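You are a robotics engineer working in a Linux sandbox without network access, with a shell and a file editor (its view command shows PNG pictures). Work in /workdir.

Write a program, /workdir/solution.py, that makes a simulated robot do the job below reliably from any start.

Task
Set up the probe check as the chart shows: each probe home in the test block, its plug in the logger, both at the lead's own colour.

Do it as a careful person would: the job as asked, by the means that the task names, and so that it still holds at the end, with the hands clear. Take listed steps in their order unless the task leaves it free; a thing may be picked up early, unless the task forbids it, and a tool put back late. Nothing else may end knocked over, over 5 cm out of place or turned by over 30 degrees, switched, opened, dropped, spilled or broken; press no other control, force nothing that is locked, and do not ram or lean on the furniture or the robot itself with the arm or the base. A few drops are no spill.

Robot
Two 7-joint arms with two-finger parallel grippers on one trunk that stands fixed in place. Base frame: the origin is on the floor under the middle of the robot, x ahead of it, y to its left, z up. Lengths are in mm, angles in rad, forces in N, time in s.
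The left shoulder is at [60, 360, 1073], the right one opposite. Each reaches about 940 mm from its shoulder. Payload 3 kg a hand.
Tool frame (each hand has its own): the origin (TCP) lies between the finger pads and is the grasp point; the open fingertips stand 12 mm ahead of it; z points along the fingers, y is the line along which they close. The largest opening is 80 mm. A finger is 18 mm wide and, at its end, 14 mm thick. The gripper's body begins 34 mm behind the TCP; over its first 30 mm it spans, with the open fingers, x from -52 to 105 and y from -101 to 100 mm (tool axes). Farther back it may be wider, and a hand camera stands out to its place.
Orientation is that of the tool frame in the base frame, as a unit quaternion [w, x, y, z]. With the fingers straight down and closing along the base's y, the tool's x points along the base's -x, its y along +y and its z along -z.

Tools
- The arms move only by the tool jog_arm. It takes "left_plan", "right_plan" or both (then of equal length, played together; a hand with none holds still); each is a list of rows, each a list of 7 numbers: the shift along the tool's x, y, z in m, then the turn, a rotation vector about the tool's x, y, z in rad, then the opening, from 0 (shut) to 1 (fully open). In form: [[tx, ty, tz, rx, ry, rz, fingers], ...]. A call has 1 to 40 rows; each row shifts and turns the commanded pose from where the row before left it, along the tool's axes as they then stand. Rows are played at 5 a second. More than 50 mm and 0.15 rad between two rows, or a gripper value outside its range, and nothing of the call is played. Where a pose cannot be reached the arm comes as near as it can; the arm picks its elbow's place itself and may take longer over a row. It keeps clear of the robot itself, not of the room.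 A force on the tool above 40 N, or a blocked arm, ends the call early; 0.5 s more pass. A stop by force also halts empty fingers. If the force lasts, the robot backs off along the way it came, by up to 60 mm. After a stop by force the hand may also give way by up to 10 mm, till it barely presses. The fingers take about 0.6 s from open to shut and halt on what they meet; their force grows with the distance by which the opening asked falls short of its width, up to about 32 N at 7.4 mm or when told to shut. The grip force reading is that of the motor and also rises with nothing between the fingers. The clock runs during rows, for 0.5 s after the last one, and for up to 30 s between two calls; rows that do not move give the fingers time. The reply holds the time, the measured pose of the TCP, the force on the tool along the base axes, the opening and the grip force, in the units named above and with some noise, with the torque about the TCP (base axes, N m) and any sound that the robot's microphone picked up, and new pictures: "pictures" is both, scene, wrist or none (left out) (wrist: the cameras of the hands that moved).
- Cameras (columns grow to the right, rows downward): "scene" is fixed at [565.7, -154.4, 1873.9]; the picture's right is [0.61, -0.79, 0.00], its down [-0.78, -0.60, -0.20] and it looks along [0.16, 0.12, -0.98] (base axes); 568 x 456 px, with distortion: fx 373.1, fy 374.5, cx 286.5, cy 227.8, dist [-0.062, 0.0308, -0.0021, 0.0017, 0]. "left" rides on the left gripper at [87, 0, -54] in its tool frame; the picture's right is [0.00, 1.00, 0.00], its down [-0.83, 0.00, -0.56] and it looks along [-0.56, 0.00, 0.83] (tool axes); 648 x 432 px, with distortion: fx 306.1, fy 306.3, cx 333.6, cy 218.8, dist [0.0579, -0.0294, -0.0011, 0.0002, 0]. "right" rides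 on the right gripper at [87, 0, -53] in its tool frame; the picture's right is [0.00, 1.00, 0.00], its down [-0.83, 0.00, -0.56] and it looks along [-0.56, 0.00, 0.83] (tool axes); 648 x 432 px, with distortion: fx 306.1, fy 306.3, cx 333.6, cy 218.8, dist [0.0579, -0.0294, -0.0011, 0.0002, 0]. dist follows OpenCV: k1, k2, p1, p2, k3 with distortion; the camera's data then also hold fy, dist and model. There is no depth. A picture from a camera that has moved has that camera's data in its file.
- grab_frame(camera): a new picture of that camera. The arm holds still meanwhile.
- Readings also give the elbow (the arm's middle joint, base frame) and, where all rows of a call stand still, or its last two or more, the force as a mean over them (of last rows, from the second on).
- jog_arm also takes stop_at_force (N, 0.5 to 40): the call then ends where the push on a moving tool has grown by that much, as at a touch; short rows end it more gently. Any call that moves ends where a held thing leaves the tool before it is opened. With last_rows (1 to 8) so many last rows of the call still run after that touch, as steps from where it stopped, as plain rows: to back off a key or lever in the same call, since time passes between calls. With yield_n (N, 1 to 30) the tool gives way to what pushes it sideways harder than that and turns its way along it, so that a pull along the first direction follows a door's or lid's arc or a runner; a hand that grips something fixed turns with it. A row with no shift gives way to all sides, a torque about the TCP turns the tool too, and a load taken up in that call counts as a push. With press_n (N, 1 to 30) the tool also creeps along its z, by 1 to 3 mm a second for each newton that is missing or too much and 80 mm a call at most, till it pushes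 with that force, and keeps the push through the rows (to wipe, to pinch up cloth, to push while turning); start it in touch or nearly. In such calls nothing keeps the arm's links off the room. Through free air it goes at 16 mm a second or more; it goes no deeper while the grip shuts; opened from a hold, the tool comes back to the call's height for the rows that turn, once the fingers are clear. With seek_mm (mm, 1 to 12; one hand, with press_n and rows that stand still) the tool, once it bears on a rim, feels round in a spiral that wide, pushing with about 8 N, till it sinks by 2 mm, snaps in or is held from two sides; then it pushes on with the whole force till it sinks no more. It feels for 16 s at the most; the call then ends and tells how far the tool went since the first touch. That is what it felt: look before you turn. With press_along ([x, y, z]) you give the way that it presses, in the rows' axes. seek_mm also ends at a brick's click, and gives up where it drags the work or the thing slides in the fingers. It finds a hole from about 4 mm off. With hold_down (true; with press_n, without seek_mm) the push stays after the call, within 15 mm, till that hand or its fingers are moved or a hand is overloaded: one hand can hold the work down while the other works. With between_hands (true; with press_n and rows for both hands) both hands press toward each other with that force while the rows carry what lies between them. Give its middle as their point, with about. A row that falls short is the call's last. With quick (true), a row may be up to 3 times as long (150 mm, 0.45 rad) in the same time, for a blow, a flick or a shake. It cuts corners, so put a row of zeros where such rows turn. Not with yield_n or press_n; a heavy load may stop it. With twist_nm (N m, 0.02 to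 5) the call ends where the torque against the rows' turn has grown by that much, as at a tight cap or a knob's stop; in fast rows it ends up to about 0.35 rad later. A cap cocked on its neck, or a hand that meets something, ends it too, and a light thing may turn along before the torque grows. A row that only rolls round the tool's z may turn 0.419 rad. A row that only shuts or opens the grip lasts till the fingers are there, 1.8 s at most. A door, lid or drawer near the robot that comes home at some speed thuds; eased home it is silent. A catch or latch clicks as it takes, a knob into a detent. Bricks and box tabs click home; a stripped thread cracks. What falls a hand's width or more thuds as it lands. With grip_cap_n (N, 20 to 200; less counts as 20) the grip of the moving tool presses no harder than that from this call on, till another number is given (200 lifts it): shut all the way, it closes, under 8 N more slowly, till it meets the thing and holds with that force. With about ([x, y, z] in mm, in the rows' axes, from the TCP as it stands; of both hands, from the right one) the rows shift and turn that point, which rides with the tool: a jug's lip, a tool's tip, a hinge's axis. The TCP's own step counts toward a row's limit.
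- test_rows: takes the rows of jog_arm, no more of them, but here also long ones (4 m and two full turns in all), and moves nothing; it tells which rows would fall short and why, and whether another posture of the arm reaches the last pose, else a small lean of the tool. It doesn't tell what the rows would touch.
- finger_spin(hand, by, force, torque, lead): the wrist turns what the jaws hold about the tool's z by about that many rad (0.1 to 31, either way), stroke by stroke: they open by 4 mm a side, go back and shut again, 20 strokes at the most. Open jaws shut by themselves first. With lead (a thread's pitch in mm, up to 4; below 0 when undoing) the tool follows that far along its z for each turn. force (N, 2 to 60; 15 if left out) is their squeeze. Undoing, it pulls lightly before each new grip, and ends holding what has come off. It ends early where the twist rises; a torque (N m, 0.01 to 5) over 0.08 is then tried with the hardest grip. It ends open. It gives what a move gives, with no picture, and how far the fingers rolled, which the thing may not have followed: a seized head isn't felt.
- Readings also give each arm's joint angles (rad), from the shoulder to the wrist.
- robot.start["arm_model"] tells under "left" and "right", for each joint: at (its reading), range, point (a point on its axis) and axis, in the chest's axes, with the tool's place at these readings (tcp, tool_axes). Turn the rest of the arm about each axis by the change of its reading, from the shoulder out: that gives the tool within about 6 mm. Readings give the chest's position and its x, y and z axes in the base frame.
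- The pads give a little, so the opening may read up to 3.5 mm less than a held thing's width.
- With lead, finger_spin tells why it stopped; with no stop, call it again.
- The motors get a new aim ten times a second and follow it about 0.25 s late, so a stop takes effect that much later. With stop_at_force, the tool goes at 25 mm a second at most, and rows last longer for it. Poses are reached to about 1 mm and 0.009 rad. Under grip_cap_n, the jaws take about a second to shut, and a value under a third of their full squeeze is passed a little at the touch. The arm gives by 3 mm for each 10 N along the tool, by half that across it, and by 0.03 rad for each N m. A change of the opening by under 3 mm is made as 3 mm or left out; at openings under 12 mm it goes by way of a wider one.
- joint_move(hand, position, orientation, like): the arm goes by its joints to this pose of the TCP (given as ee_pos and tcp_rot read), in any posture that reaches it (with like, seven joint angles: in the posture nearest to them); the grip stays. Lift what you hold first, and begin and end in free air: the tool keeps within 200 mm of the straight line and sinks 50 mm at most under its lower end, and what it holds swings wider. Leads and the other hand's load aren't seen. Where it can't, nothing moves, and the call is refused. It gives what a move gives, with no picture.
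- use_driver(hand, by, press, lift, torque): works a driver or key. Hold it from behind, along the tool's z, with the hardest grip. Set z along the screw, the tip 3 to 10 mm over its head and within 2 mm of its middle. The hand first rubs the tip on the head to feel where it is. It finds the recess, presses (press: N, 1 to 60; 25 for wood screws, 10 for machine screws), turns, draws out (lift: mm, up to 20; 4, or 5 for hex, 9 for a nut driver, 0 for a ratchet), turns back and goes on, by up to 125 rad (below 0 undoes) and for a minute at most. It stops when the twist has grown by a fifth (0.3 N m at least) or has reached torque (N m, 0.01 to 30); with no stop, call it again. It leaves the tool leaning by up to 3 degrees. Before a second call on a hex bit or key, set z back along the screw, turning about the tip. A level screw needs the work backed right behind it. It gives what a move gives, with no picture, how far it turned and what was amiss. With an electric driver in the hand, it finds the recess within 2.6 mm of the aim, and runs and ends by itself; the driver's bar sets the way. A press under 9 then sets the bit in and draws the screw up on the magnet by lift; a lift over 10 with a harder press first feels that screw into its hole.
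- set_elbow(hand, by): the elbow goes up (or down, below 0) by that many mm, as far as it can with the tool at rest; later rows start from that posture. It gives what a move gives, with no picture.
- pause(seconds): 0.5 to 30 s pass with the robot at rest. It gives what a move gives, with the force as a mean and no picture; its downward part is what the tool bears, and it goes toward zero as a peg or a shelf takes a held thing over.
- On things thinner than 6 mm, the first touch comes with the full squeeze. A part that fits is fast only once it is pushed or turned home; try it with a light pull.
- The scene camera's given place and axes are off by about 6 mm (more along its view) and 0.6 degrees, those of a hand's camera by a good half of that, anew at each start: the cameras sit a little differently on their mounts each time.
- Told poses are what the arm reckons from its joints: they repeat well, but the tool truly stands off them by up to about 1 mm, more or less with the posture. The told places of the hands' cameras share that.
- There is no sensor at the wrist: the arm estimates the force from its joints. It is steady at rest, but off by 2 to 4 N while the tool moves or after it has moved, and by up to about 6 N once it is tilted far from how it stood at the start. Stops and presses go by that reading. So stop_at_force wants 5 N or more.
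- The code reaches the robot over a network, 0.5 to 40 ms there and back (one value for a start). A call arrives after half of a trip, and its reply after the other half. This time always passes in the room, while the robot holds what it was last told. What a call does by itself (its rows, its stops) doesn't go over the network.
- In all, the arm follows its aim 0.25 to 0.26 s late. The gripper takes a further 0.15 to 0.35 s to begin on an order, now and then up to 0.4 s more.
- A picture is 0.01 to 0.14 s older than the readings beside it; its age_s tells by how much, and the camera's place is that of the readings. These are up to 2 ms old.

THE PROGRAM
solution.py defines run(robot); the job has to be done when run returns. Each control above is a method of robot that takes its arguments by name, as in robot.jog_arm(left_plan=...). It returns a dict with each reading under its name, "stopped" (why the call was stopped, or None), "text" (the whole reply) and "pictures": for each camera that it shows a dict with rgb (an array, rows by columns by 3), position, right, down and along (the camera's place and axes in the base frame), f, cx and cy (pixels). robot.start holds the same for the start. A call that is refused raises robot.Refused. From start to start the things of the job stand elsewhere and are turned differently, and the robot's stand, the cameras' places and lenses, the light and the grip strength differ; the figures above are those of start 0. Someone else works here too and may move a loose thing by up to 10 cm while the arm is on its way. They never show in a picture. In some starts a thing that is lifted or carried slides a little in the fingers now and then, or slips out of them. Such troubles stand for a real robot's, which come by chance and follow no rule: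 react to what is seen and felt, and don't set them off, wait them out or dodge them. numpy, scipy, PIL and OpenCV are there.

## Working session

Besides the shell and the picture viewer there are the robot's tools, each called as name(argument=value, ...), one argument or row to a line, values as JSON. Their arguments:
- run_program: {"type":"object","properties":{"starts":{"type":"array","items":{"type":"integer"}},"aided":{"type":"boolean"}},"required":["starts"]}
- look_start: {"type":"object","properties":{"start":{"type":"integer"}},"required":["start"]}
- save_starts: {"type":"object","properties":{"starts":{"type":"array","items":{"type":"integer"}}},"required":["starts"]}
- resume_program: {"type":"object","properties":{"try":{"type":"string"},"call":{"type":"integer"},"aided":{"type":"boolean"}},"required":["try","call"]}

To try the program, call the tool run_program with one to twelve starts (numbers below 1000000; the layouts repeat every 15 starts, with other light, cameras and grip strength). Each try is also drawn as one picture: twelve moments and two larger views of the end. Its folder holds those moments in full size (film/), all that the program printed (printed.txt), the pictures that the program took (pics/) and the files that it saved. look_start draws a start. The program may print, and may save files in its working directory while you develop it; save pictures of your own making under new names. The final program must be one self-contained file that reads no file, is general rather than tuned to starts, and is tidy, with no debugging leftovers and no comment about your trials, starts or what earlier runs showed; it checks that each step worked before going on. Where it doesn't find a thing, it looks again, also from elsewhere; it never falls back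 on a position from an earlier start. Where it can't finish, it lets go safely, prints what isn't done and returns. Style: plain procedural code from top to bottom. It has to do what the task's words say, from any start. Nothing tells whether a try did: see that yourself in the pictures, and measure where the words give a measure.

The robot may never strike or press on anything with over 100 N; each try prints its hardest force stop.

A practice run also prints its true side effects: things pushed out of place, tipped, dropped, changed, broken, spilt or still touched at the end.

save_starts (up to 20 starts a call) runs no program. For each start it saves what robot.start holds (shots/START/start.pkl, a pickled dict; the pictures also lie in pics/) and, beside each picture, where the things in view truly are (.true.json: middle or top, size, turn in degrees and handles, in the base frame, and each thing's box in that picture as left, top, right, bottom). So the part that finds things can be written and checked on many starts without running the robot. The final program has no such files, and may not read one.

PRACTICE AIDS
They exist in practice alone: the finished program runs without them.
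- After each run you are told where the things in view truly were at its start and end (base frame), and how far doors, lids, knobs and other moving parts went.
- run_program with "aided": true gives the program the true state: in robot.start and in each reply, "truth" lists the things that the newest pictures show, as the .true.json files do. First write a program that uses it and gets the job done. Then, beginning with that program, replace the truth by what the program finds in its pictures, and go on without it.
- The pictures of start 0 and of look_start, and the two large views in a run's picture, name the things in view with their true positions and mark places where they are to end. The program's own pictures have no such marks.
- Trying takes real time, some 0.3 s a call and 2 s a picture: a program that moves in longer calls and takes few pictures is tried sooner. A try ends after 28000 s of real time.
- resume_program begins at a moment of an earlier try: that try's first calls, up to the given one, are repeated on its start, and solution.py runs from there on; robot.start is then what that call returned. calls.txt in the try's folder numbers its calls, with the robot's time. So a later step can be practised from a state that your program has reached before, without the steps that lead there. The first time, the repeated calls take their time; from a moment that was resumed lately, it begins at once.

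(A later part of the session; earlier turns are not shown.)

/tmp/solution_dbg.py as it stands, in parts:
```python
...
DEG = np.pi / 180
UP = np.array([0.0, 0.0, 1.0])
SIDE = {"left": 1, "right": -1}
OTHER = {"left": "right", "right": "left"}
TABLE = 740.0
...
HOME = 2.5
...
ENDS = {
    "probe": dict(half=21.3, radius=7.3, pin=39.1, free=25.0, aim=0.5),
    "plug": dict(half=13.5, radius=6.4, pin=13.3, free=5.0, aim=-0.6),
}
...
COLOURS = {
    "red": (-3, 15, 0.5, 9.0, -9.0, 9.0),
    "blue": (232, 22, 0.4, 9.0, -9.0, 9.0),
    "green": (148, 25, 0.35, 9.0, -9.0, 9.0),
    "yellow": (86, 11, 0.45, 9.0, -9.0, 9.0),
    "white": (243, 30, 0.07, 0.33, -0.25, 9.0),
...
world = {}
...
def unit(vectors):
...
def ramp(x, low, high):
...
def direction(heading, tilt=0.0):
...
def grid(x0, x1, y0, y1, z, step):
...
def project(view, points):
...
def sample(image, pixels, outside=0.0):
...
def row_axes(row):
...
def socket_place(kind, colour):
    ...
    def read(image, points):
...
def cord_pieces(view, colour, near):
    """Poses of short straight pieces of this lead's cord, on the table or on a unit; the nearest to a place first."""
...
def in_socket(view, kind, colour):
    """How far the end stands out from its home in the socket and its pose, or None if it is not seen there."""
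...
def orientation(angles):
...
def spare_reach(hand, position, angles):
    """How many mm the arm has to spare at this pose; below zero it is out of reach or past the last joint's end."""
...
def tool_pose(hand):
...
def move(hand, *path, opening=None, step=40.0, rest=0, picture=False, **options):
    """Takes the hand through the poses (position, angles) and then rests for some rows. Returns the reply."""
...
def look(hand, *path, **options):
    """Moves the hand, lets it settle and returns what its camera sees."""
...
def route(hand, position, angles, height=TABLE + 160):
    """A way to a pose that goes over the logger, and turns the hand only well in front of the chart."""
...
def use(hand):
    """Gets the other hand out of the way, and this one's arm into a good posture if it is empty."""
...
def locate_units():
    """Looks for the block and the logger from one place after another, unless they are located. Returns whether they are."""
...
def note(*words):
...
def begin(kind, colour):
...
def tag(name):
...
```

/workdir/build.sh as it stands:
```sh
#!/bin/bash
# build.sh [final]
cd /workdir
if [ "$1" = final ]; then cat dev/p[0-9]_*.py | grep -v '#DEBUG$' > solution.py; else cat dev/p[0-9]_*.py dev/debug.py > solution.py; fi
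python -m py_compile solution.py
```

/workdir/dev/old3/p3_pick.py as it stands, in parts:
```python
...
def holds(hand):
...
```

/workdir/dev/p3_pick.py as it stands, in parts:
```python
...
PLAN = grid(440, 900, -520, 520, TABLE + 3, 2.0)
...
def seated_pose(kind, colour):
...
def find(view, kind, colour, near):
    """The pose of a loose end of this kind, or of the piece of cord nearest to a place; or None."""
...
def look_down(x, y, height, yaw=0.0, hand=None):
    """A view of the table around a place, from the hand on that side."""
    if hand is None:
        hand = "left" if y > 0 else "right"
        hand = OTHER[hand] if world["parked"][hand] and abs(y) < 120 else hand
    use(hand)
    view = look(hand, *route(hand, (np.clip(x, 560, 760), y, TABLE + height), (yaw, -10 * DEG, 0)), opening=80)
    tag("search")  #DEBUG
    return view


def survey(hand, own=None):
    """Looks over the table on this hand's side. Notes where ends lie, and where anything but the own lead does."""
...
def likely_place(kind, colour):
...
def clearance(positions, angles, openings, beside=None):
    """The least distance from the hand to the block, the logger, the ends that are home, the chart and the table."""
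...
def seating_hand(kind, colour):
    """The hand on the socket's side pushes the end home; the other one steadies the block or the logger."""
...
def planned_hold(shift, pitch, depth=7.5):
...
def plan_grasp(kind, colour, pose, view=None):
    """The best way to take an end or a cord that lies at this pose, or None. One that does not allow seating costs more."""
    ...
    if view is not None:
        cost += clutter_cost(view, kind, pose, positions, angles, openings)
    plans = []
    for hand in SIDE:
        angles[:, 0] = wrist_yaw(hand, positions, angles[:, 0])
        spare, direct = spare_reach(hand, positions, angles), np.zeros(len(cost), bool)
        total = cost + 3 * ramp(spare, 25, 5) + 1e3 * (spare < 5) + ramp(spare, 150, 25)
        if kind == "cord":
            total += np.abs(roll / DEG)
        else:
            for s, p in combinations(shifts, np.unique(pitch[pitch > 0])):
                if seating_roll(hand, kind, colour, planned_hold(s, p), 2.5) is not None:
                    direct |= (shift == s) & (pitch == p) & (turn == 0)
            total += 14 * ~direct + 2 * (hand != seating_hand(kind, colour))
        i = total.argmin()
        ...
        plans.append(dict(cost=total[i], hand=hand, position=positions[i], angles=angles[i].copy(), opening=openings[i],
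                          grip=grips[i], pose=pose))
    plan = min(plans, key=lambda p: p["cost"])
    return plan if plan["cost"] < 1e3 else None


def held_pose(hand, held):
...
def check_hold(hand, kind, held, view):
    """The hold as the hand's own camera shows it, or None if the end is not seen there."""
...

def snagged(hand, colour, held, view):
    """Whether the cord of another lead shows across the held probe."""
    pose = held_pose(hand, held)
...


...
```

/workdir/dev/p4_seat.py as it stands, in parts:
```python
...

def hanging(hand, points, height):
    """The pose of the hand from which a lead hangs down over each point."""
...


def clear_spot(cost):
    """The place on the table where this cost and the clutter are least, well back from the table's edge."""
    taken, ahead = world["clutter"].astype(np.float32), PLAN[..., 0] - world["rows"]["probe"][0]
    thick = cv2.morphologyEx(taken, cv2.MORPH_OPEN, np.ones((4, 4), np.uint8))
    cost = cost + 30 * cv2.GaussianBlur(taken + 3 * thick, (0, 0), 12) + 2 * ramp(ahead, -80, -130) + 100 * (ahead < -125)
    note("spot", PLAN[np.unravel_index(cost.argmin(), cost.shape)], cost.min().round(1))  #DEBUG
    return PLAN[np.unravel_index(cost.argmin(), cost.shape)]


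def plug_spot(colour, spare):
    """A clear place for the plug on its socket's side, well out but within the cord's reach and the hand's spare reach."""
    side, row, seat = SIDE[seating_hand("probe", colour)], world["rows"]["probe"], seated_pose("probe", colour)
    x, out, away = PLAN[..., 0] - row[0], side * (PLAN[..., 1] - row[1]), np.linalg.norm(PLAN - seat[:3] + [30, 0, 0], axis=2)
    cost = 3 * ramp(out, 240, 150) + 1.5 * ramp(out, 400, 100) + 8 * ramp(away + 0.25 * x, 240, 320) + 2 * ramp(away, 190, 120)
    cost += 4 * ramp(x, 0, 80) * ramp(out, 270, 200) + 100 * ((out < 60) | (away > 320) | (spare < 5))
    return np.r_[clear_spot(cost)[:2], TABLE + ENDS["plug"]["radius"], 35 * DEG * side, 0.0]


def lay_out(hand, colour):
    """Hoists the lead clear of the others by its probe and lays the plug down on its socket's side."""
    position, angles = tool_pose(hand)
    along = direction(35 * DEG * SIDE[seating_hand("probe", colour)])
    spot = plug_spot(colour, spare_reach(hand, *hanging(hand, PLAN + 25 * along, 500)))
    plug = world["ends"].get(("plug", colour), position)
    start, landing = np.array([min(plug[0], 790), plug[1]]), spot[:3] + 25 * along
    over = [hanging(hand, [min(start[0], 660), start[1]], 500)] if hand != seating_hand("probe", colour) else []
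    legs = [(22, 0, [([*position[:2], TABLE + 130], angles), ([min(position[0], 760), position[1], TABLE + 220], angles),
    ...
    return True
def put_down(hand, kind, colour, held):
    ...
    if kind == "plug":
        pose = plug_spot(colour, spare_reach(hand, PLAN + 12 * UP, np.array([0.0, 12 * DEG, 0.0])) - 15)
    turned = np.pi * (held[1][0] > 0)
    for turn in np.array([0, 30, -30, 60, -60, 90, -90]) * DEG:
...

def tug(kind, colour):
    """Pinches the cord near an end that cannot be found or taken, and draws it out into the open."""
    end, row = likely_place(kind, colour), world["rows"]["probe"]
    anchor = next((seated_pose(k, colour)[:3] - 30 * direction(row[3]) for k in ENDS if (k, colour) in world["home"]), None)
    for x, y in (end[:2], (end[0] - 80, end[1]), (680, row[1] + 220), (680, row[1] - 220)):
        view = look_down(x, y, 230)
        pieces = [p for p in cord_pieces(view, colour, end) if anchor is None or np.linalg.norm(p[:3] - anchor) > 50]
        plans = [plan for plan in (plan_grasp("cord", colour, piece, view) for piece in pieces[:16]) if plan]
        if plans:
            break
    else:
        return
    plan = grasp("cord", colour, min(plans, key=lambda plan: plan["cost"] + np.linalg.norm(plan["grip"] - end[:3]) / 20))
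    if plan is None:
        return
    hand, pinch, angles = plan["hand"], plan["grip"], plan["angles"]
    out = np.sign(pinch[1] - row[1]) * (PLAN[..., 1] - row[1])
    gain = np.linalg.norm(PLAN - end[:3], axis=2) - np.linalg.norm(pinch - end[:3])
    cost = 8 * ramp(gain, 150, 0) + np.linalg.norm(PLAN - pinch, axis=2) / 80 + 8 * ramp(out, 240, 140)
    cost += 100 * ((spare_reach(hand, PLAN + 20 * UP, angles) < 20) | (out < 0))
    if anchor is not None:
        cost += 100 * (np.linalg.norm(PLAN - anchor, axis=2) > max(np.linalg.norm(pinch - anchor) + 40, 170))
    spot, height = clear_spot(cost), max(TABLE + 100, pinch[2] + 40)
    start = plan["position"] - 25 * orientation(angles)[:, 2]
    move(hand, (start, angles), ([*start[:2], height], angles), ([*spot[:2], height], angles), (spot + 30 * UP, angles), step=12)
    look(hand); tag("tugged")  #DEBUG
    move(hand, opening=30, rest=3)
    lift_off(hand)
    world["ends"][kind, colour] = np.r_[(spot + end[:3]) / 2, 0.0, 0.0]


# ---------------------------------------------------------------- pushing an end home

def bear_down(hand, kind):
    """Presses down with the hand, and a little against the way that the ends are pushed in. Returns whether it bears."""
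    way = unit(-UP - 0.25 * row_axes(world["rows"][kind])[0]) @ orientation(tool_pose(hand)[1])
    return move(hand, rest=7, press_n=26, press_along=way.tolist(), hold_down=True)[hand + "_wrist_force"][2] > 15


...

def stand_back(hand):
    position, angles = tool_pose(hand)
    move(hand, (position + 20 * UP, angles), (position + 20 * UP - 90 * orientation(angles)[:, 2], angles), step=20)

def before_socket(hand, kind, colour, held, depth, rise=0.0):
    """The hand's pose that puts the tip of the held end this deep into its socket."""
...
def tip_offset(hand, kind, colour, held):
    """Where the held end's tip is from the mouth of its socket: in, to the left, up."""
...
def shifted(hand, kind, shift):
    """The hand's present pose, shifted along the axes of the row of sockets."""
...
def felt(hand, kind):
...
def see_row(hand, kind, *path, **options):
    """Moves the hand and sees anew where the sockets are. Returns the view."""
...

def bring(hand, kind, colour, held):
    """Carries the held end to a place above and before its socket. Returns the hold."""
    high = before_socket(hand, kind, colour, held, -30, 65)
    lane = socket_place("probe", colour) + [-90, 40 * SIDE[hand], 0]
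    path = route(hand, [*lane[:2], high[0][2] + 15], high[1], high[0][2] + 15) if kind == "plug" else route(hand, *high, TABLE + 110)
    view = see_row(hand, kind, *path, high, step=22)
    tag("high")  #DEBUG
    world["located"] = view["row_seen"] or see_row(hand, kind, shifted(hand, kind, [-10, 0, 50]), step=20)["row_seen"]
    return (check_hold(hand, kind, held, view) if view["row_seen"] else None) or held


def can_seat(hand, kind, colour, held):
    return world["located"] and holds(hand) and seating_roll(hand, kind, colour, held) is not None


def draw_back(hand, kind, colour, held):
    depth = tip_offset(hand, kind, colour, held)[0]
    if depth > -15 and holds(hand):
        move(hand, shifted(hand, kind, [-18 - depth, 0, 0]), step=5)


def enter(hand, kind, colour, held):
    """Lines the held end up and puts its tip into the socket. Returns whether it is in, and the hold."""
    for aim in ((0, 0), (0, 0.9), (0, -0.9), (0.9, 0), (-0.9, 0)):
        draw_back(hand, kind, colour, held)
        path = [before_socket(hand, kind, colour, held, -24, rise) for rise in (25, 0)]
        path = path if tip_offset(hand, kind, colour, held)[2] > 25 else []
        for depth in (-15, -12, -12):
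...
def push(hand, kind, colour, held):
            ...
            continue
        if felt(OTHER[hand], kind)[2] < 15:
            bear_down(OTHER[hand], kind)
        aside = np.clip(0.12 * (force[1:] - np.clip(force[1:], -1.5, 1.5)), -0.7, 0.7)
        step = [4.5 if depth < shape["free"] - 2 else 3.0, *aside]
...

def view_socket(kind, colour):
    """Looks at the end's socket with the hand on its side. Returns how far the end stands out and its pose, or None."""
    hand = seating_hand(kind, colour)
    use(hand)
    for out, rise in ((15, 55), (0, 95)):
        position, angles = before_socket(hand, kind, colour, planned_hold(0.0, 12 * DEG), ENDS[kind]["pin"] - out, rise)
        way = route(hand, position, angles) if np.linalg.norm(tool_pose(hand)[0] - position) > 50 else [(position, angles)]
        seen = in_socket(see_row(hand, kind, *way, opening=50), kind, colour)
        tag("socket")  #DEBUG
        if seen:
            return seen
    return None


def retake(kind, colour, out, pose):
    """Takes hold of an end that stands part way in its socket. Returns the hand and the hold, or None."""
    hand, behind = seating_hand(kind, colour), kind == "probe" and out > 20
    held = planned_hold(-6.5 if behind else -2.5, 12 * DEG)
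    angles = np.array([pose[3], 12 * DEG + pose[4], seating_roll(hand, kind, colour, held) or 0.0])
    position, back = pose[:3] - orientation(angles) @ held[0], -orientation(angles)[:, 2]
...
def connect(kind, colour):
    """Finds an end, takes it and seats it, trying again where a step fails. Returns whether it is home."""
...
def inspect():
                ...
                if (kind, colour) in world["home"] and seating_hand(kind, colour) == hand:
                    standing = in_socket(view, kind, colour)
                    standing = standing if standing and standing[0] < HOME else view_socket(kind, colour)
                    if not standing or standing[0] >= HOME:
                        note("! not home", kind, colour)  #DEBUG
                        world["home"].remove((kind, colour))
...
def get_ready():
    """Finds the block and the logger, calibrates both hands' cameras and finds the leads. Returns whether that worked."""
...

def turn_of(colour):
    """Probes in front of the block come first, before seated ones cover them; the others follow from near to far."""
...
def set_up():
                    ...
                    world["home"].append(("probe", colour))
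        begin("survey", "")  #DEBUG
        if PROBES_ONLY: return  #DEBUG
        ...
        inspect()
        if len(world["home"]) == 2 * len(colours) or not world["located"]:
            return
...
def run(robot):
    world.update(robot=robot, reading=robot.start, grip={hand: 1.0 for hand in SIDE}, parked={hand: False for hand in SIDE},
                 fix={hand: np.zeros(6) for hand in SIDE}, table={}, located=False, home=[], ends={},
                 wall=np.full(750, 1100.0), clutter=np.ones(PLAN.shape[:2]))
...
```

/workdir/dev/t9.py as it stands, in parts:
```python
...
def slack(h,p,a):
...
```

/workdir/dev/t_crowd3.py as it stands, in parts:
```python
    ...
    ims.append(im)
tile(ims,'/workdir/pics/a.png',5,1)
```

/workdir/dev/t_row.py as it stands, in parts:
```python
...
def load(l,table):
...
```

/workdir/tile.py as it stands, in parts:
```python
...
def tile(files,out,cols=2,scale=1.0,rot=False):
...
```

View /workdir/pics/c.png

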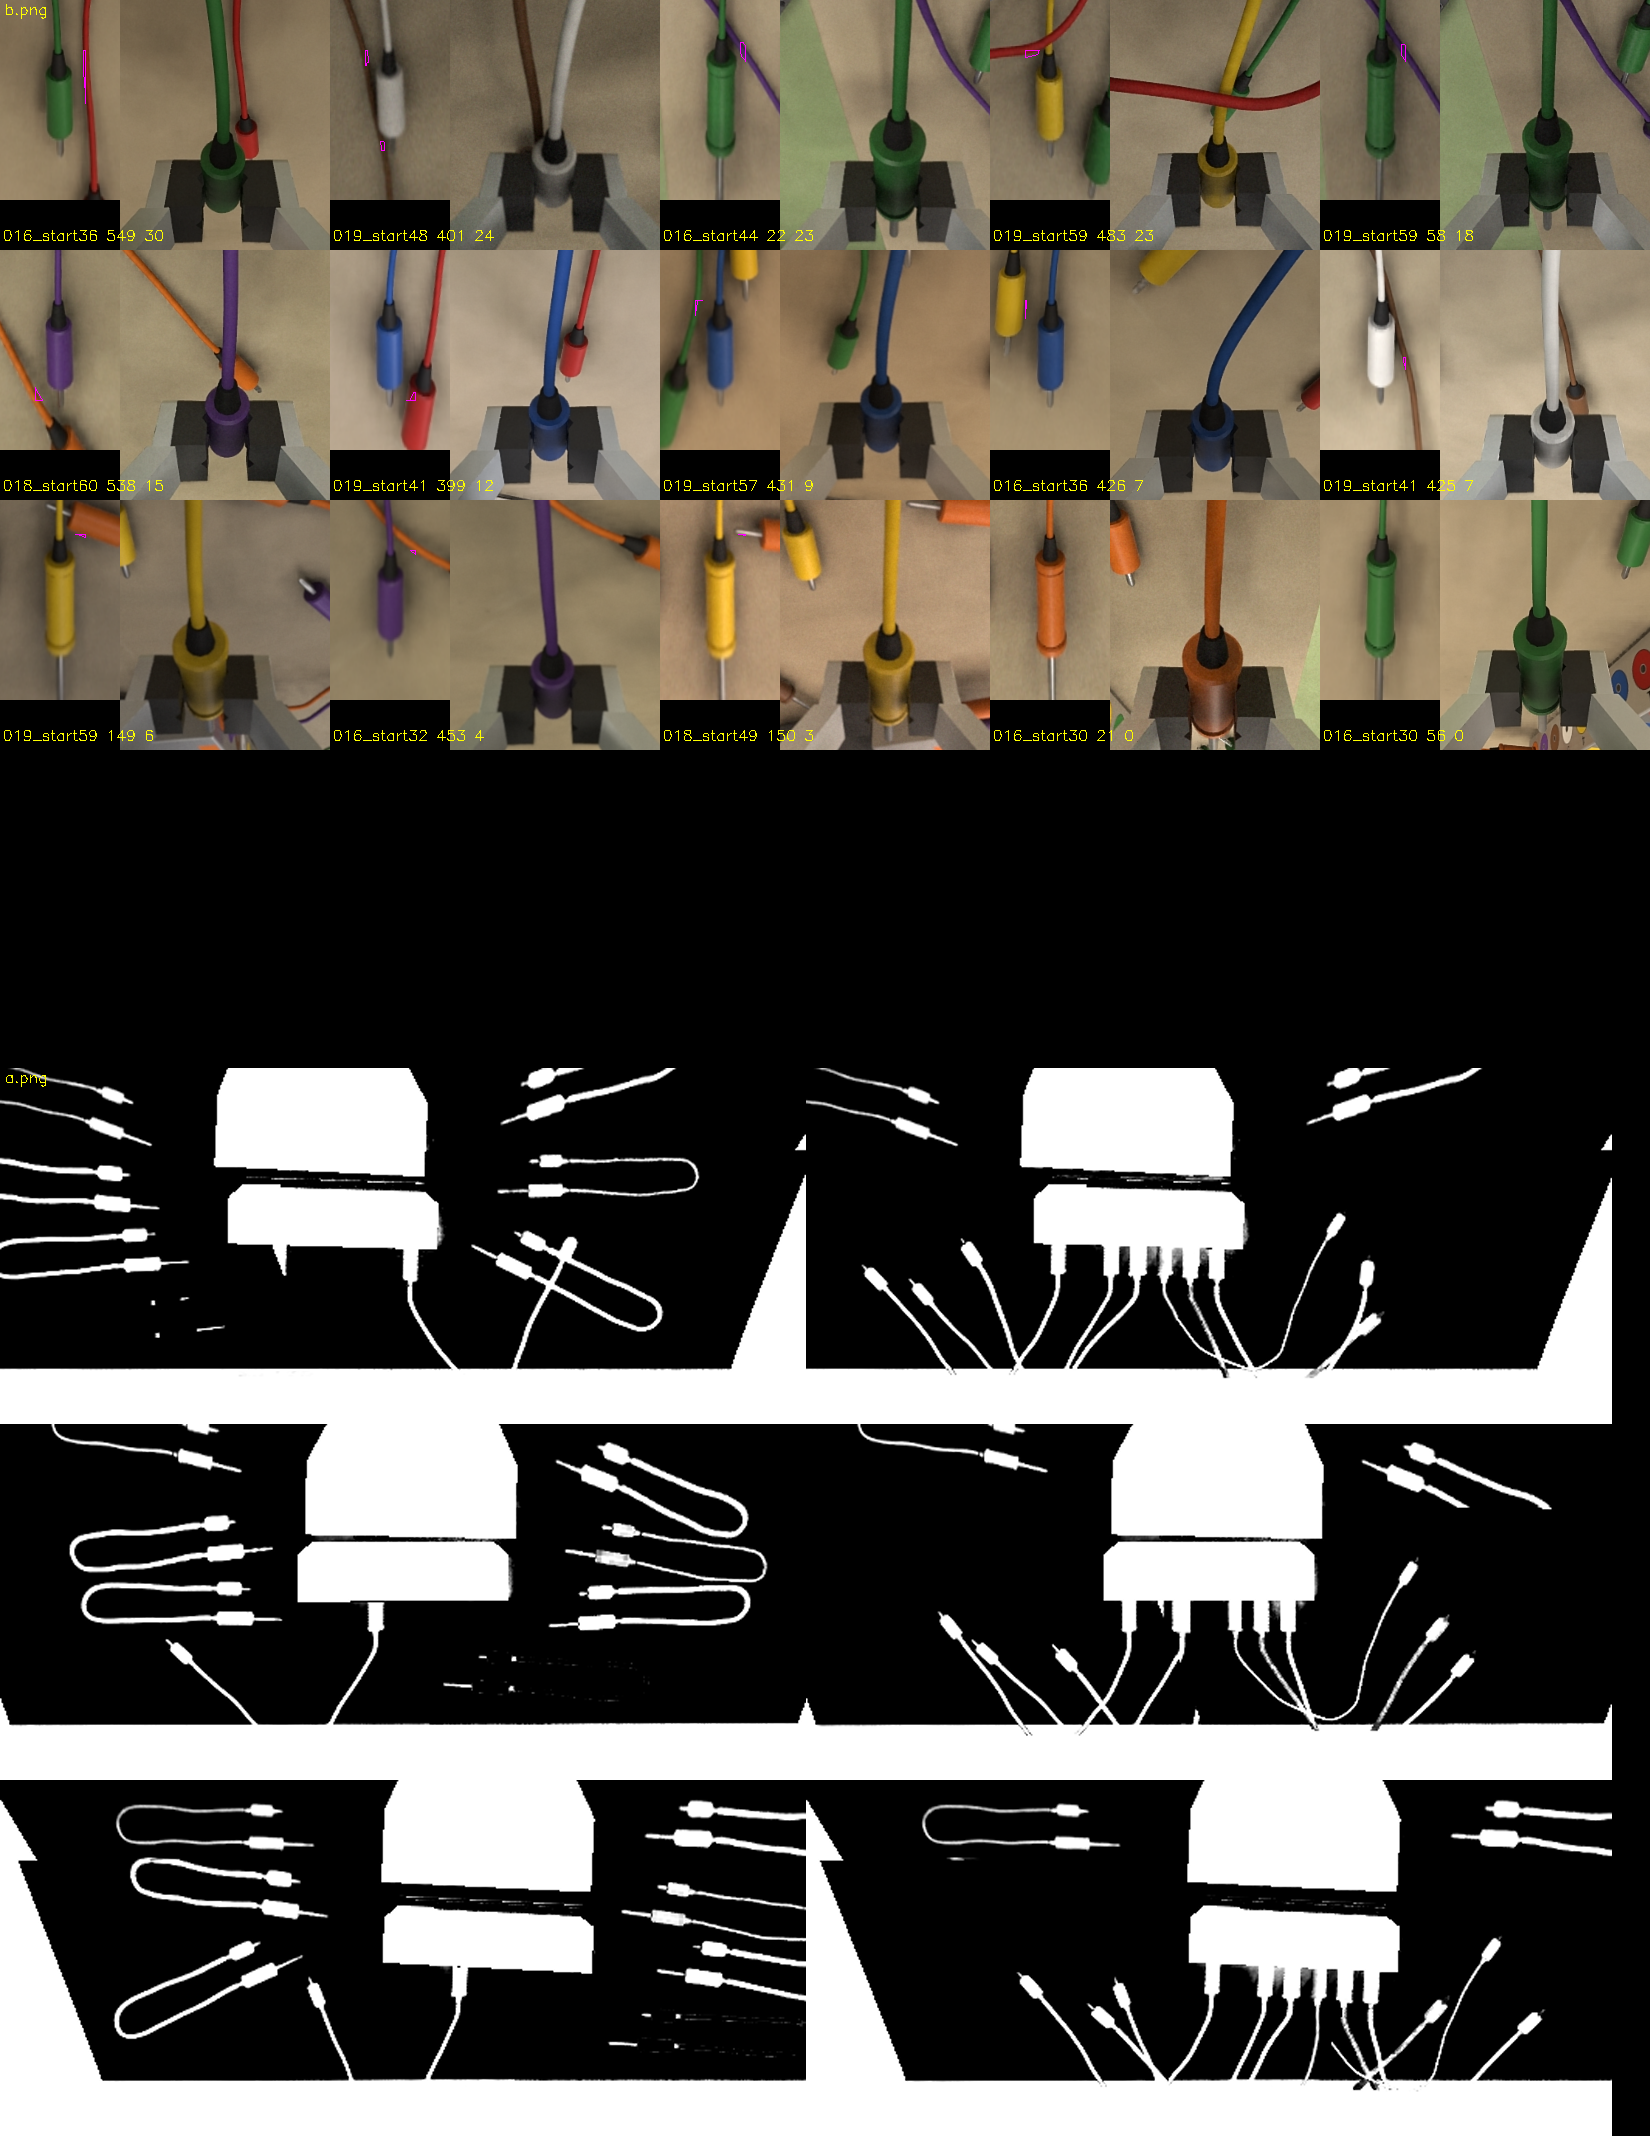

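```bash
cd /workdir && cp -r dev/p[1-4]_*.py /tmp/ && mkdir -p dev/old6 && cp dev/p[1-4]_*.py dev/old6/ && cat > dev/t_crowd4.py <<'E'
import pickle,sys,numpy as np,cv2
src=''.join(open(f'dev/{n}.py').read() for n in('p1_look',))
exec('\n'.join(l for l in src.split('\n') if not l.endswith('#DEBUG')))
R=pickle.load(open('/tmp/patches.pkl','rb'))
loc=grid(-50,50,-30,30,0,1.0); a,b=loc[...,0],np.abs(loc[...,1])
for thr in (0.5,0.8):
  for r in R:
    sh=ENDS[r['kind']]
    own=cv2.dilate(r['shades'][r['colour']][::2,::2].astype(np.float32),np.ones((5,5),np.uint8))>0.4
    own|=(np.abs(a)<sh['half']+2)&(b<sh['radius']+1)
    own|=(a>-sh['half']-16)&(a<sh['half']+sh['pin']+8)&(b<np.where(a>0,3.5,5.5))
    m=(r['bare'][::2,::2]<thr)&~own
    m=cv2.morphologyEx(m.astype(np.uint8),cv2.MORPH_OPEN,np.ones((2,2),np.uint8))>0
    zone=(np.abs(a)<sh['half']+9)&(b<14)
    r['area']=(m&zone).sum()
  R.sort(key=lambda r:-r['area'])
  print(thr,' '.join(f"{r['run'][-2:]}{r['colour'][:2]}{r['kind'][1]}:{r['area']}" for r in R if r['area']>0))
E
python dev/t_crowd4.py
```

```text
0.5 38grl:159 41grl:146 48bll:141 32grl:138 33grl:136 40bll:136 43whl:133 31grl:126 39yel:119 57yel:116 38bll:112 46yel:104 43grl:100 53grl:97 44yel:95 47grr:95 41yel:92 48whl:92 57grr:91 47grr:77 37yel:74 41grr:68 48yel:68 41grr:64 57bll:61 41whl:54 41yer:53 60bll:53 51yer:50 32yer:49 49yel:49 44grr:48 46whl:48 42rer:45 59grr:45 41bll:43 36grl:36 36bll:20 60pul:12 59yel:10 33brl:9 32blr:4 43brr:4
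0.8 38grl:180 41grl:162 43whl:148 48bll:147 33grl:147 40bll:147 32grl:146 31grl:139 39yel:133 38bll:126 57yel:123 46yel:109 47grr:106 43grl:105 53grl:105 48whl:105 57grr:105 44yel:103 41yel:99 37yel:85 47grr:79 41grr:76 48yel:74 41grr:73 57bll:66 42rer:64 41whl:61 60bll:58 46whl:58 41yer:57 51yer:56 41bll:53 32yer:52 49yel:52 44grr:51 59grr:46 36grl:40 36bll:21 60pul:14 59yel:11 33brl:9 43brr:8 38pur:8 41pur:8 32blr:6 33whr:6 30brr:4 36whr:4 41pur:4 41pur:4 47blr:4 47whr:4
```

```bash
cd /workdir && python - <<'E'
import pickle,glob,re,collections
C=collections.Counter();T=collections.Counter();ex=collections.defaultdict(list)
for run in sorted(glob.glob('runs/01[6-9]*')):
    if run[-11:] in('019_start48','019_start51','018_start41'): continue
    try: L=pickle.load(open(run+'/log.pkl','rb'))
    except: continue
    notes=open(run+'/notes.txt').read()
    none=set(map(int,re.findall(r'\[(\d+)\] row None',notes)))
    anyr=set(map(int,re.findall(r'\[(\d+)\] row ',notes)))
    for l in L:
        if l['call'] in anyr:
            k=(l.get('tag'),l['job'][0]); T[k]+=1
            if l['call'] in none: C[k]+=1; ex[k].append(run[-2:]+':'+str(l['call']))
for k in T: print(k,C[k],T[k],ex[k][:8])
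E
```

```text
('high', 'probe') 0 186 []
('near', 'probe') 10 537 ['33:240', '33:322', '33:323', '38:331', '45:141', '45:373', '45:374', '35:218']
('entered', 'probe') 6 250 ['38:300', '44:74', '44:334', '34:345', '45:377', '35:222']
('seated', 'probe') 0 35 []
('deep', 'probe') 0 36 []
('part', 'probe') 0 29 []
('high', 'plug') 0 164 []
('near', 'plug') 6 356 ['30:420', '32:552', '36:583', '44:560', '44:561', '53:544']
('entered', 'plug') 4 164 ['38:591', '44:564', '35:558', '53:547']
('seated', 'plug') 0 58 []
('after', 'check') 4 116 ['31:570', '31:571', '31:575', '31:576']
('socket', 'probe') 0 181 []
('retaken', 'probe') 2 61 ['45:386', '35:359']
('socket', 'plug') 0 104 []
```

```bash
cd /workdir && python - <<'E'
import re
def sub(path, old, new):
    s=open(path).read()
    assert s.count(old)==1, (path, old[:60], s.count(old))
    open(path,'w').write(s.replace(old,new))
def block(path, first, last, new):
    s=open(path).read()
    i=s.index(first); j=s.index(last,i) if last else len(s)
    open(path,'w').write(s[:i]+new+s[j:])
p3,p4='dev/p3_pick.py','dev/p4_seat.py'
sub(p3,'''    view = look(hand, *route(hand, (np.clip(x, 560, 760), y, TABLE + height), (yaw, -10 * DEG, 0)), opening=80)
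''','''    move(hand, *route(hand, (np.clip(x, 560, 760), y, TABLE + height), (yaw, -10 * DEG, 0)))
    view = look(hand, opening=80)
''')
sub(p3,'''            total += np.abs(roll / DEG)
''','''            total += np.abs(roll / DEG) + np.abs(pitch / DEG) / 3
''')
sub(p3,'''                          grip=grips[i], pose=pose))''','''                          grip=grips[i], pose=pose, view=view))''')
block(p3,'def snagged(',None,'''def covered(view, kind, colour, pose):
    """Whether the cord of another lead shows across the grip of the end at this pose."""
    half = ENDS[kind]["half"] - 2
    pixels = project(view, pose[:3] + grid(-half, half, -4.5, 5, 6.0, 1.5) @ row_axes(pose))
    return any(sample(view["shades"][other], pixels).mean() > 0.05 for other in COLOURS if other not in (colour, "white", "brown"))


def crowding(view, kind, colour, pose):
    """Shifts of the end in its own axes, and for each how many square mm of other things would lie close beside it."""
    shifts, shape = grid(-70, 71, -70, 71, 0.0, 1.0), ENDS[kind]
    pixels, along, across = project(view, pose[:3] - 2 * UP + shifts @ row_axes(pose)), shifts[..., 0], np.abs(shifts[..., 1])
    own = cv2.dilate(sample(view["shades"][colour], pixels), np.ones((5, 5), np.uint8)) > 0.4
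    own |= (np.abs(along) < shape["half"] + 2) & (across < shape["radius"] + 1)
    own |= (-16 < along + shape["half"]) & (along < shape["half"] + shape["pin"] + 8) & (across < np.where(along > 0, 3.5, 5.5))
    other = ((sample(view["bare"], pixels) < 0.5) & ~own).astype(np.float32)
    other = cv2.morphologyEx(other, cv2.MORPH_OPEN, np.ones((2, 2), np.uint8))
    return shifts, cv2.boxFilter(other, -1, (27, 2 * int(shape["half"]) + 19), normalize=False)


def lift_off(hand):
    position, angles = tool_pose(hand)
    move(hand, (position - 50 * orientation(angles)[:, 2], angles), step=15)


def line_up(kind, colour, plan):
    """Looks again from close by and plans anew, till the plan stands. Returns it, or None."""
    for _ in range(3):
        if plan is None:
            break
        hand, back = plan["hand"], -orientation(plan["angles"])[:, 2]
        use(hand)
        view = look(hand, *route(hand, plan["position"] + 85 * back, plan["angles"]), opening=max(plan["opening"], 30))
        tag("hover")  #DEBUG
        pose = find(view, kind, colour, plan["grip"])
        if pose is None:
            view = look_down(plan["grip"][0] + 10, plan["grip"][1], 180, hand=hand)
            pose = find(view, kind, colour, plan["grip"])
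        if pose is None:
            break
        note("hover", pose)  #DEBUG
        before, plan = plan, plan_grasp(kind, colour, pose, view)
        if plan and plan["hand"] == hand and np.linalg.norm(plan["grip"] - before["grip"]) < 25:
            return plan
    return None


def reach_down(hand, position, angles, opening):
    """Lowers the open hand along its fingers to this pose, or till it touches."""
    back = -orientation(angles)[:, 2]
    turning = abs(tool_pose(hand)[1][0] - angles[0]) > 50 * DEG or np.linalg.norm(tool_pose(hand)[0] - position) > 120
    way = route(hand, position + 85 * back, angles) if turning else []
    move(hand, *way, (position + 60 * back, angles), opening=opening, step=30)
    move(hand, (position + 22 * back, angles), step=20, rest=2)
    move(hand, (position, angles), step=5, rest=1, stop_at_force=9)


def set_aside(kind, colour, plan):
    """Moves an end away from a cord beside it, with the fingertips too high to catch that. Returns whether it did."""
    hand, pose = plan["hand"], plan["pose"]
    shifts, crowd = crowding(plan["view"], kind, colour, pose)
    note("crowd", crowd[70, 70], covered(plan["view"], kind, colour, pose))  #DEBUG
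    if crowd[70, 70] < 25 or pose[2] > TABLE + 15 or covered(plan["view"], kind, colour, pose):
        return False
    cost = cv2.GaussianBlur(crowd, (0, 0), 5) + 0.2 * np.linalg.norm(shifts, axis=2)
    cost += 1e4 * ((np.abs(shifts[..., 0] + 5) > 20) | (np.abs(shifts[..., 1]) > 45))
    shift = shifts[np.unravel_index(cost.argmin(), cost.shape)] @ row_axes(pose)
    start, angles = np.r_[plan["grip"][:2], TABLE + 16.6], plan["angles"] * [1, 0, 0]
    places, attitudes = np.array([start, start + shift]), np.array([angles, angles])
    note("! aside", crowd[70, 70], shift.round(), cost.min().round(), clearance(places, attitudes, [plan["opening"]] * 2))  #DEBUG
    if cost.min() > 30 or min(*spare_reach(hand, places, attitudes), *clearance(places, attitudes, [plan["opening"]] * 2)) < 2:
        return False
    reach_down(hand, start, angles, plan["opening"])
    move(hand, opening=0, rest=4)
    move(hand, (start + 6 * UP, angles), (start + shift + 6 * UP, angles), (start + shift + UP, angles), step=4, stop_at_force=8)
    move(hand, opening=22, rest=3)
    lift_off(hand)
    world["ends"][kind, colour] = pose + [*shift, 0, 0]
    return True


def take(kind, colour, pose):
    """Grasps the end at this pose and lifts it, unless a cord is caught with it. Returns the hand and the hold, or None."""
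    plan = line_up(kind, colour, plan_grasp(kind, colour, pose))
    if plan and set_aside(kind, colour, plan):
        plan = line_up(kind, colour, plan_grasp(kind, colour, world["ends"][kind, colour]))
    if plan is None:
        return None
    hand, pose = plan["hand"], plan["pose"]
    reach_down(hand, plan["position"], plan["angles"], plan["opening"])
    began = world["reading"]["t"]
    on_cord = move(hand, opening=0, rest=4)["t"] - began > 4.0
    position, angles = tool_pose(hand)
    axes = orientation(angles)
    along = direction(pose[3], pose[4]) @ axes
    axis = unit(along * [1, 0, 1])
    held = ((plan["grip"] - position) @ axes * [1, 0, 1] + ((pose[:3] - plan["grip"]) @ axes @ along) * axis, axis)
    world["held"] = held  #DEBUG
    if holds(hand) and not on_cord:
        view = look(hand, (position - 20 * axes[:, 2], angles), (position - 20 * axes[:, 2] + 40 * UP, angles), step=15)
        tag("lifted")  #DEBUG
        held = (check_hold(hand, kind, held, view) if axis[0] < 0 else None) or held
        if holds(hand) and not (kind == "probe" and covered(view, kind, colour, held_pose(hand, held))):
            return hand, held
        if holds(hand):
            move(hand, (position - 20 * axes[:, 2], angles), (position + UP, angles), step=5, stop_at_force=8)
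    note("! refused", on_cord, world["reading"][hand + "_opening"])  #DEBUG
    move(hand, opening=plan["opening"], rest=3)
    lift_off(hand)
    return None
''')

block(p4,'def clear_spot(','def lay_out(','''def clear_spot(cost):
    """The place on the table where this cost and the clutter are least, well back from the table's edge."""
    taken, ahead = world["clutter"].astype(np.float32), PLAN[..., 0] - world["rows"]["probe"][0]
    thick = cv2.morphologyEx(taken, cv2.MORPH_OPEN, np.ones((4, 4), np.uint8))
    close = cv2.dilate(ramp(cv2.blur(taken, (3, 3)), 0.2, 0.4), cv2.getStructuringElement(cv2.MORPH_ELLIPSE, (15, 15)))
    cost = cost + 12 * cv2.GaussianBlur(close, (0, 0), 6) + 15 * cv2.GaussianBlur(taken + 3 * thick, (0, 0), 12)
    cost += 2 * ramp(ahead, -70, -120) + 100 * (ahead < -115)
    note("spot", PLAN[np.unravel_index(cost.argmin(), cost.shape)], cost.min().round(1))  #DEBUG
    return PLAN[np.unravel_index(cost.argmin(), cost.shape)]


def plug_spot(colour, spare):
    """A clear place for the plug on its socket's side, well out but within the cord's reach and the hand's spare reach."""
    side, row, seat = SIDE[seating_hand("probe", colour)], world["rows"]["probe"], seated_pose("probe", colour)
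    x, out, away = PLAN[..., 0] - row[0], side * (PLAN[..., 1] - row[1]), np.linalg.norm(PLAN - seat[:3] + [30, 0, 0], axis=2)
    cost = 2 * ramp(out, 220, 140) + 2 * ramp(out, 400, 100) + 8 * ramp(away + 0.25 * x, 230, 310) + 2 * ramp(away, 170, 110)
    cost += 4 * ramp(x, 10, 80) * ramp(out, 270, 200) + 100 * ((out < 60) | (away > 300) | (spare < 5))
    for probe in (pose for (kind, other), pose in world["ends"].items() if kind == "probe" and other != colour and (kind, other) not in world["home"]):
        behind, aside, _ = np.moveaxis((PLAN - probe[:3]) @ row_axes([0, 0, 0, LAID * side]).T, -1, 0)
        cost += 6 * ramp(np.abs(aside), 50, 20) * ramp(behind, -20, 20) * ramp(behind, 180, 140)
    return np.r_[clear_spot(cost)[:2], TABLE + ENDS["plug"]["radius"], LAID * side, 0.0]


''')
sub(p4,'''def hanging(''','''LAID = 35 * DEG


def hanging(''')
sub(p4,'''    position, angles = tool_pose(hand)
    along = direction(35 * DEG * SIDE[seating_hand("probe", colour)])
    spot = plug_spot(colour, spare_reach(hand, *hanging(hand, PLAN + 25 * along, 500)))
    plug = world["ends"].get(("plug", colour), position)
    start, landing = np.array([min(plug[0], 790), plug[1]]), spot[:3] + 25 * along
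''','''    (position, angles), side = tool_pose(hand), SIDE[seating_hand("probe", colour)]
    along, beyond = direction(LAID * side), np.array([9.0, 35.0 * side, 0.0])
    spot = plug_spot(colour, spare_reach(hand, *hanging(hand, PLAN + beyond, 500)))
    plug = world["ends"].get(("plug", colour), position)
    start, landing = np.array([min(plug[0], 790), plug[1]]), spot[:3] + beyond
''')
sub(p4,'''        pose = plug_spot(colour, spare_reach(hand, PLAN + 12 * UP, np.array([0.0, 12 * DEG, 0.0])) - 15)
''','''        places, angles = PLAN[::5, ::5] + 12 * UP, np.array([[LAID * SIDE[seating_hand(kind, colour)], 12 * DEG, 0.0]])
        room = np.array([clearance(line, angles, [23.0]) for line in places])
        pose = plug_spot(colour, np.minimum(spare_reach(hand, places, angles) - 15, room - 3).repeat(5, 0).repeat(5, 1))
''')
block(p4,'def tug(','# ---------------------------------------------------------------- pushing','''def tug(kind, colour):
    """Pinches the cord near an end that cannot be found or taken, and draws it out into the open."""
    end, row = likely_place(kind, colour), world["rows"]["probe"]
    anchor = next((seated_pose(k, colour)[:3] - 30 * direction(row[3]) for k in ENDS if (k, colour) in world["home"]), None)
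    for x, y in (end[:2], (end[0] - 80, end[1]), (680, row[1] + 220), (680, row[1] - 220)):
        view = look_down(x, y, 230)
        pieces = [p for p in cord_pieces(view, colour, end) if anchor is None or np.linalg.norm(p[:3] - anchor) > 70]
        plans = [plan for plan in (plan_grasp("cord", colour, piece, view) for piece in pieces[:16]) if plan]
        if plans:
            break
    else:
        return
    plan = line_up("cord", colour, min(plans, key=lambda plan: plan["cost"] + np.linalg.norm(plan["grip"] - end[:3]) / 20))
    if plan is None:
        return
    hand, pinch, angles = plan["hand"], plan["grip"], plan["angles"]
    out = np.sign(pinch[1] - row[1]) * (PLAN[..., 1] - row[1])
    gain = np.linalg.norm(PLAN - end[:3], axis=2) - np.linalg.norm(pinch - end[:3])
    cost = 8 * ramp(gain, 150, 0) + np.linalg.norm(PLAN - pinch, axis=2) / 80 + 8 * ramp(out, 240, 140)
    cost += 100 * ((spare_reach(hand, PLAN + 20 * UP, angles) < 20) | (out < 0))
    if anchor is not None:
        cost += 1e3 * (np.linalg.norm(PLAN - anchor, axis=2) > slack(view, colour, anchor, pinch))
    spot, height = clear_spot(cost), max(TABLE + 80, pinch[2] + 40)
    reach_down(hand, plan["position"] - 2 * UP, angles, plan["opening"])
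    if 0.8 < move(hand, (tool_pose(hand)[0] + 0.8 * UP, angles), opening=0, rest=4)[hand + "_opening"] < 7:
        start = plan["position"] - 25 * orientation(angles)[:, 2]
        move(hand, (start, angles), ([*start[:2], height], angles), ([*spot[:2], height], angles), (spot + 20 * UP, angles),
             step=5, stop_at_force=7)
        look(hand); tag("tugged")  #DEBUG
        world["ends"][kind, colour] = np.r_[(spot + end[:3]) / 2, 0.0, 0.0]
    move(hand, opening=20, rest=3)
    lift_off(hand)


''')
sub(p4,'''def tug(''','''def slack(view, colour, anchor, pinch):
    """How far from the anchor a pinched piece of cord may be carried: most of the length that is seen between the two."""
    cord = cv2.dilate(sample(view["shades"][colour], project(view, PLAN)), np.ones((5, 5), np.uint8)) > 0.4
    apart = np.linalg.norm(PLAN - pinch, axis=2)
    reached, length = np.linalg.norm((PLAN - anchor)[..., :2], axis=2) < 25, 25.0
    while apart[reached].min() > 5:
        grown = reached | cord & (cv2.dilate(reached.astype(np.uint8), np.ones((3, 3), np.uint8)) > 0)
        if grown.sum() == reached.sum():
            break
        reached, length = grown, length + 2.0
    note("slack", length, apart[reached].min().round(), np.linalg.norm(pinch - anchor).round())  #DEBUG
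    return max(np.linalg.norm(pinch - anchor) + 10, min(0.7 * length * (apart[reached].min() <= 5), 250))


def tug(''')
sub(p4,'''    way = unit(-UP - 0.25 * row_axes(world["rows"][kind])[0]) @ orientation(tool_pose(hand)[1])
    return move(hand, rest=7, press_n=26, press_along=way.tolist(), hold_down=True)[hand + "_wrist_force"][2] > 15
''','''    world["holder"] = hand
    way = unit(-UP - 0.25 * row_axes(world["rows"][kind])[0]) @ orientation(tool_pose(hand)[1])
    return move(hand, rest=7, press_n=26, press_along=way.tolist(), hold_down=True)[hand + "_wrist_force"][2] > 15


def keep_down(kind):
    """Lets the steadying hand press again if an overload has made it let up."""
    if world["holder"] and felt(world["holder"], kind)[2] < 15:
        bear_down(world["holder"], kind)
''')
sub(p4,'''def stand_back(hand):
    position, angles = tool_pose(hand)
''','''def stand_back(hand):
    (position, angles), world["holder"] = tool_pose(hand), None
''')
sub(p4,'''        if felt(OTHER[hand], kind)[2] < 15:
            bear_down(OTHER[hand], kind)
''','''        keep_down(kind)
''')
block(p4,'def bring(','    tag("high")','''def bring(hand, kind, colour, held):
    """Carries the held end to a place above and before its socket. Returns the hold.

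    A plug whose cord would loop out over waiting plugs is led past its socket, so that the loop falls inwards.
    """
    high, side, socket = before_socket(hand, kind, colour, held, -30, 65), SIDE[hand], socket_place("probe", colour)
    path = route(hand, *high, TABLE + 110)
    if kind == "plug":
        path = route(hand, [socket[0] - 90, socket[1] + 40 * side, high[0][2] + 15], high[1], high[0][2] + 15)
        waiting = [side * (pose[1] - socket[1]) for (end, other), pose in world["ends"].items()
                   if end == kind and other != colour and (end, other) not in world["home"]]
        if abs(world["order"]["probe"].index(colour) - 3.5) > 2 and any(0 < out < 200 for out in waiting):
            note("! swing")  #DEBUG
            path += [([socket[0] - ahead, socket[1] - inwards * side, high[0][2]], high[1]) for ahead, inwards in ((100, 180), (10, 120))]
    view = see_row(hand, kind, *path, high, step=22)
''')
block(p4,'def draw_back(','def enter(','''def draw_back(hand, kind, colour, held):
    """Draws the held end out of its socket; lets go of it if it will not come."""
    for tries in range(5):
        depth = tip_offset(hand, kind, colour, held)[0]
        if depth < -15 + 10 * (tries > 0) or not holds(hand):
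            return
        keep_down(kind)
        move(hand, shifted(hand, kind, [-18 - depth, 0, 0]), step=5)
    move(hand, opening=18.5, rest=3)


''')
block(p4,'def view_socket(','def retake(','''def view_socket(kind, colour):
    """Looks at the end's socket with the hand on its side. Returns how far the end stands out and its pose, or None."""
    hand = seating_hand(kind, colour)
    for out, rise in ((15, 55), (0, 95), (8, 75)):
        if not locate_units():
            break
        use(hand)
        position, angles = before_socket(hand, kind, colour, planned_hold(0.0, 12 * DEG), ENDS[kind]["pin"] - out, rise)
        way = route(hand, position, angles) if np.linalg.norm(tool_pose(hand)[0] - position) > 50 else [(position, angles)]
        view = see_row(hand, kind, *way, opening=50)
        tag("socket")  #DEBUG
        world["located"] = view["row_seen"]
        seen = view["row_seen"] and in_socket(view, kind, colour)
        if seen:
            return seen
    return None


''')
sub(p4,'''                    standing = in_socket(view, kind, colour)
''','''                    standing = view["row_seen"] and in_socket(view, kind, colour)
''')
sub(p4,'''                    if not standing or standing[0] >= HOME:
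''','''                    if world["located"] and (not standing or standing[0] >= HOME):
''')
block(p4,'def turn_of(','        begin("survey", "")','''def next_probe(waiting):
    """The nearest of the waiting probes whose cord will not come to lie on another one."""
    row = world["rows"]["probe"]
    places = {c: row_axes(row) @ (world["ends"].get(("probe", c), np.full(3, 1e4))[:3] - row[:3]) for c in waiting}

    def covers_another(colour):
        socket, side = row_axes(row)[1] @ (socket_place("probe", colour) - row[:3]), SIDE[seating_hand("probe", colour)]
        others = [(place[0], side * (place[1] - socket)) for other, place in places.items() if other != colour]
        return any(out > -50 and back < -15 - 0.2 * out for back, out in others)

    return min(waiting, key=lambda colour: (covers_another(colour), places[colour][0]))


def set_up():
    """All probes first; then the plugs the other way round, so that each cord comes off the top."""
    if not get_ready():
        return
    for _ in range(2):
        waiting = [colour for colour in COLOURS if ("probe", colour) not in world["home"]]
        while waiting and world["located"]:
            colour = next_probe(waiting)
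            waiting.remove(colour)
            begin("probe", colour)  #DEBUG
            survey(seating_hand("probe", colour), colour)
            if connect("probe", colour):
                world["home"].append(("probe", colour))
''')
sub(p4,'''len(world["home"]) == 2 * len(colours)''','''len(world["home"]) == 2 * len(COLOURS)''')
sub(p4,'''located=False, home=[], ends={},''','''located=False, holder=None, home=[], ends={},''')
E
./build.sh && cat > dev/t_order.py <<'E'
import pickle,glob,sys,numpy as np,re,cv2
src=''.join(open(f'dev/{n}.py').read() for n in('p1_look','p2_move','p3_pick','p4_seat'))
exec('\n'.join(l for l in src.split('\n') if not l.endswith('#DEBUG')))
for n,w in sorted(pickle.load(open('/tmp/layouts.pkl','rb')).items()):
    world.update(w); waiting=list(COLOURS); o=[]
    while waiting:
        c=next_probe(waiting); waiting.remove(c); o.append(c)
    print(n,o)
E
python dev/t_order.py
```

```text
0 ['orange', 'green', 'yellow', 'purple', 'brown', 'red', 'blue', 'white']
1 ['orange', 'green', 'yellow', 'purple', 'brown', 'red', 'blue', 'white']
2 ['green', 'yellow', 'orange', 'purple', 'brown', 'red', 'blue', 'white']
3 ['green', 'orange', 'purple', 'yellow', 'red', 'brown', 'white', 'blue']
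4 ['orange', 'green', 'yellow', 'purple', 'red', 'brown', 'blue', 'white']
5 ['green', 'orange', 'yellow', 'purple', 'red', 'brown', 'white', 'blue']
6 ['orange', 'green', 'purple', 'yellow', 'red', 'brown', 'white', 'blue']
7 ['green', 'yellow', 'orange', 'purple', 'brown', 'red', 'blue', 'white']
8 ['green', 'yellow', 'orange', 'purple', 'red', 'brown', 'blue', 'white']
9 ['green', 'orange', 'purple', 'yellow', 'red', 'brown', 'white', 'blue']
10 ['green', 'yellow', 'orange', 'purple', 'red', 'brown', 'white', 'blue']
11 ['green', 'yellow', 'orange', 'purple', 'brown', 'red', 'white', 'blue']
12 ['orange', 'purple', 'green', 'yellow', 'red', 'brown', 'white', 'blue']
13 ['green', 'orange', 'purple', 'yellow', 'red', 'brown', 'white', 'blue']
14 ['orange', 'purple', 'green', 'yellow', 'red', 'brown', 'white', 'blue']
```

```bash
cd /workdir && cat > dev/t_spot2.py <<'E'
import pickle,glob,sys,numpy as np,re,cv2,time
src=''.join(open(f'dev/{n}.py').read() for n in('p1_look','p2_move','p3_pick','p4_seat'))
exec('\n'.join(l for l in src.split('\n') if not l.endswith('#DEBUG')))
sys.path.insert(0,'/workdir')
from tile import tile
ims=[]
for run in sys.argv[1:]:
    S=pickle.load(open(f'runs/{run}/state.pkl','rb'))
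    W=[pickle.loads(S[k]) for k in sorted(S)]
    for w0,w in zip(W[:8],W[1:9]):
        world.update(w0); world['clutter']=w['clutter']; c=w0['job'][1]
        hand='left' if c in('green','purple','red','white') else 'right'
        side=SIDE[seating_hand('probe',c)]
        s=plug_spot(c,spare_reach(hand,*hanging(hand,PLAN+[9,35*side,0],500)))
        im=cv2.cvtColor((w['clutter']*200).astype(np.uint8),cv2.COLOR_GRAY2BGR)
        f=lambda p:(int((p[1]+520)/2),int((p[0]-440)/2))
        cv2.line(im,f(s[:3]+20*direction(s[3])),f(s[:3]-14*direction(s[3])),(0,0,255),5)
        cv2.line(im,f(s[:3]),f(s[:3]-120*direction(s[3])),(0,0,255),1)
        im=np.ascontiguousarray(im[20:190][::-1,::-1]); cv2.putText(im,run[4:]+' '+c,(200,14),0,0.5,(0,128,255),1)
        ims.append(im)
n=len(sys.argv)-1
tile([ims[8*j+i] for i in range(8) for j in range(n)],'pics/a.png',n,1)
E
python dev/t_spot2.py 019_start48 019_start46 018_start43
```

```text
(no output)
```

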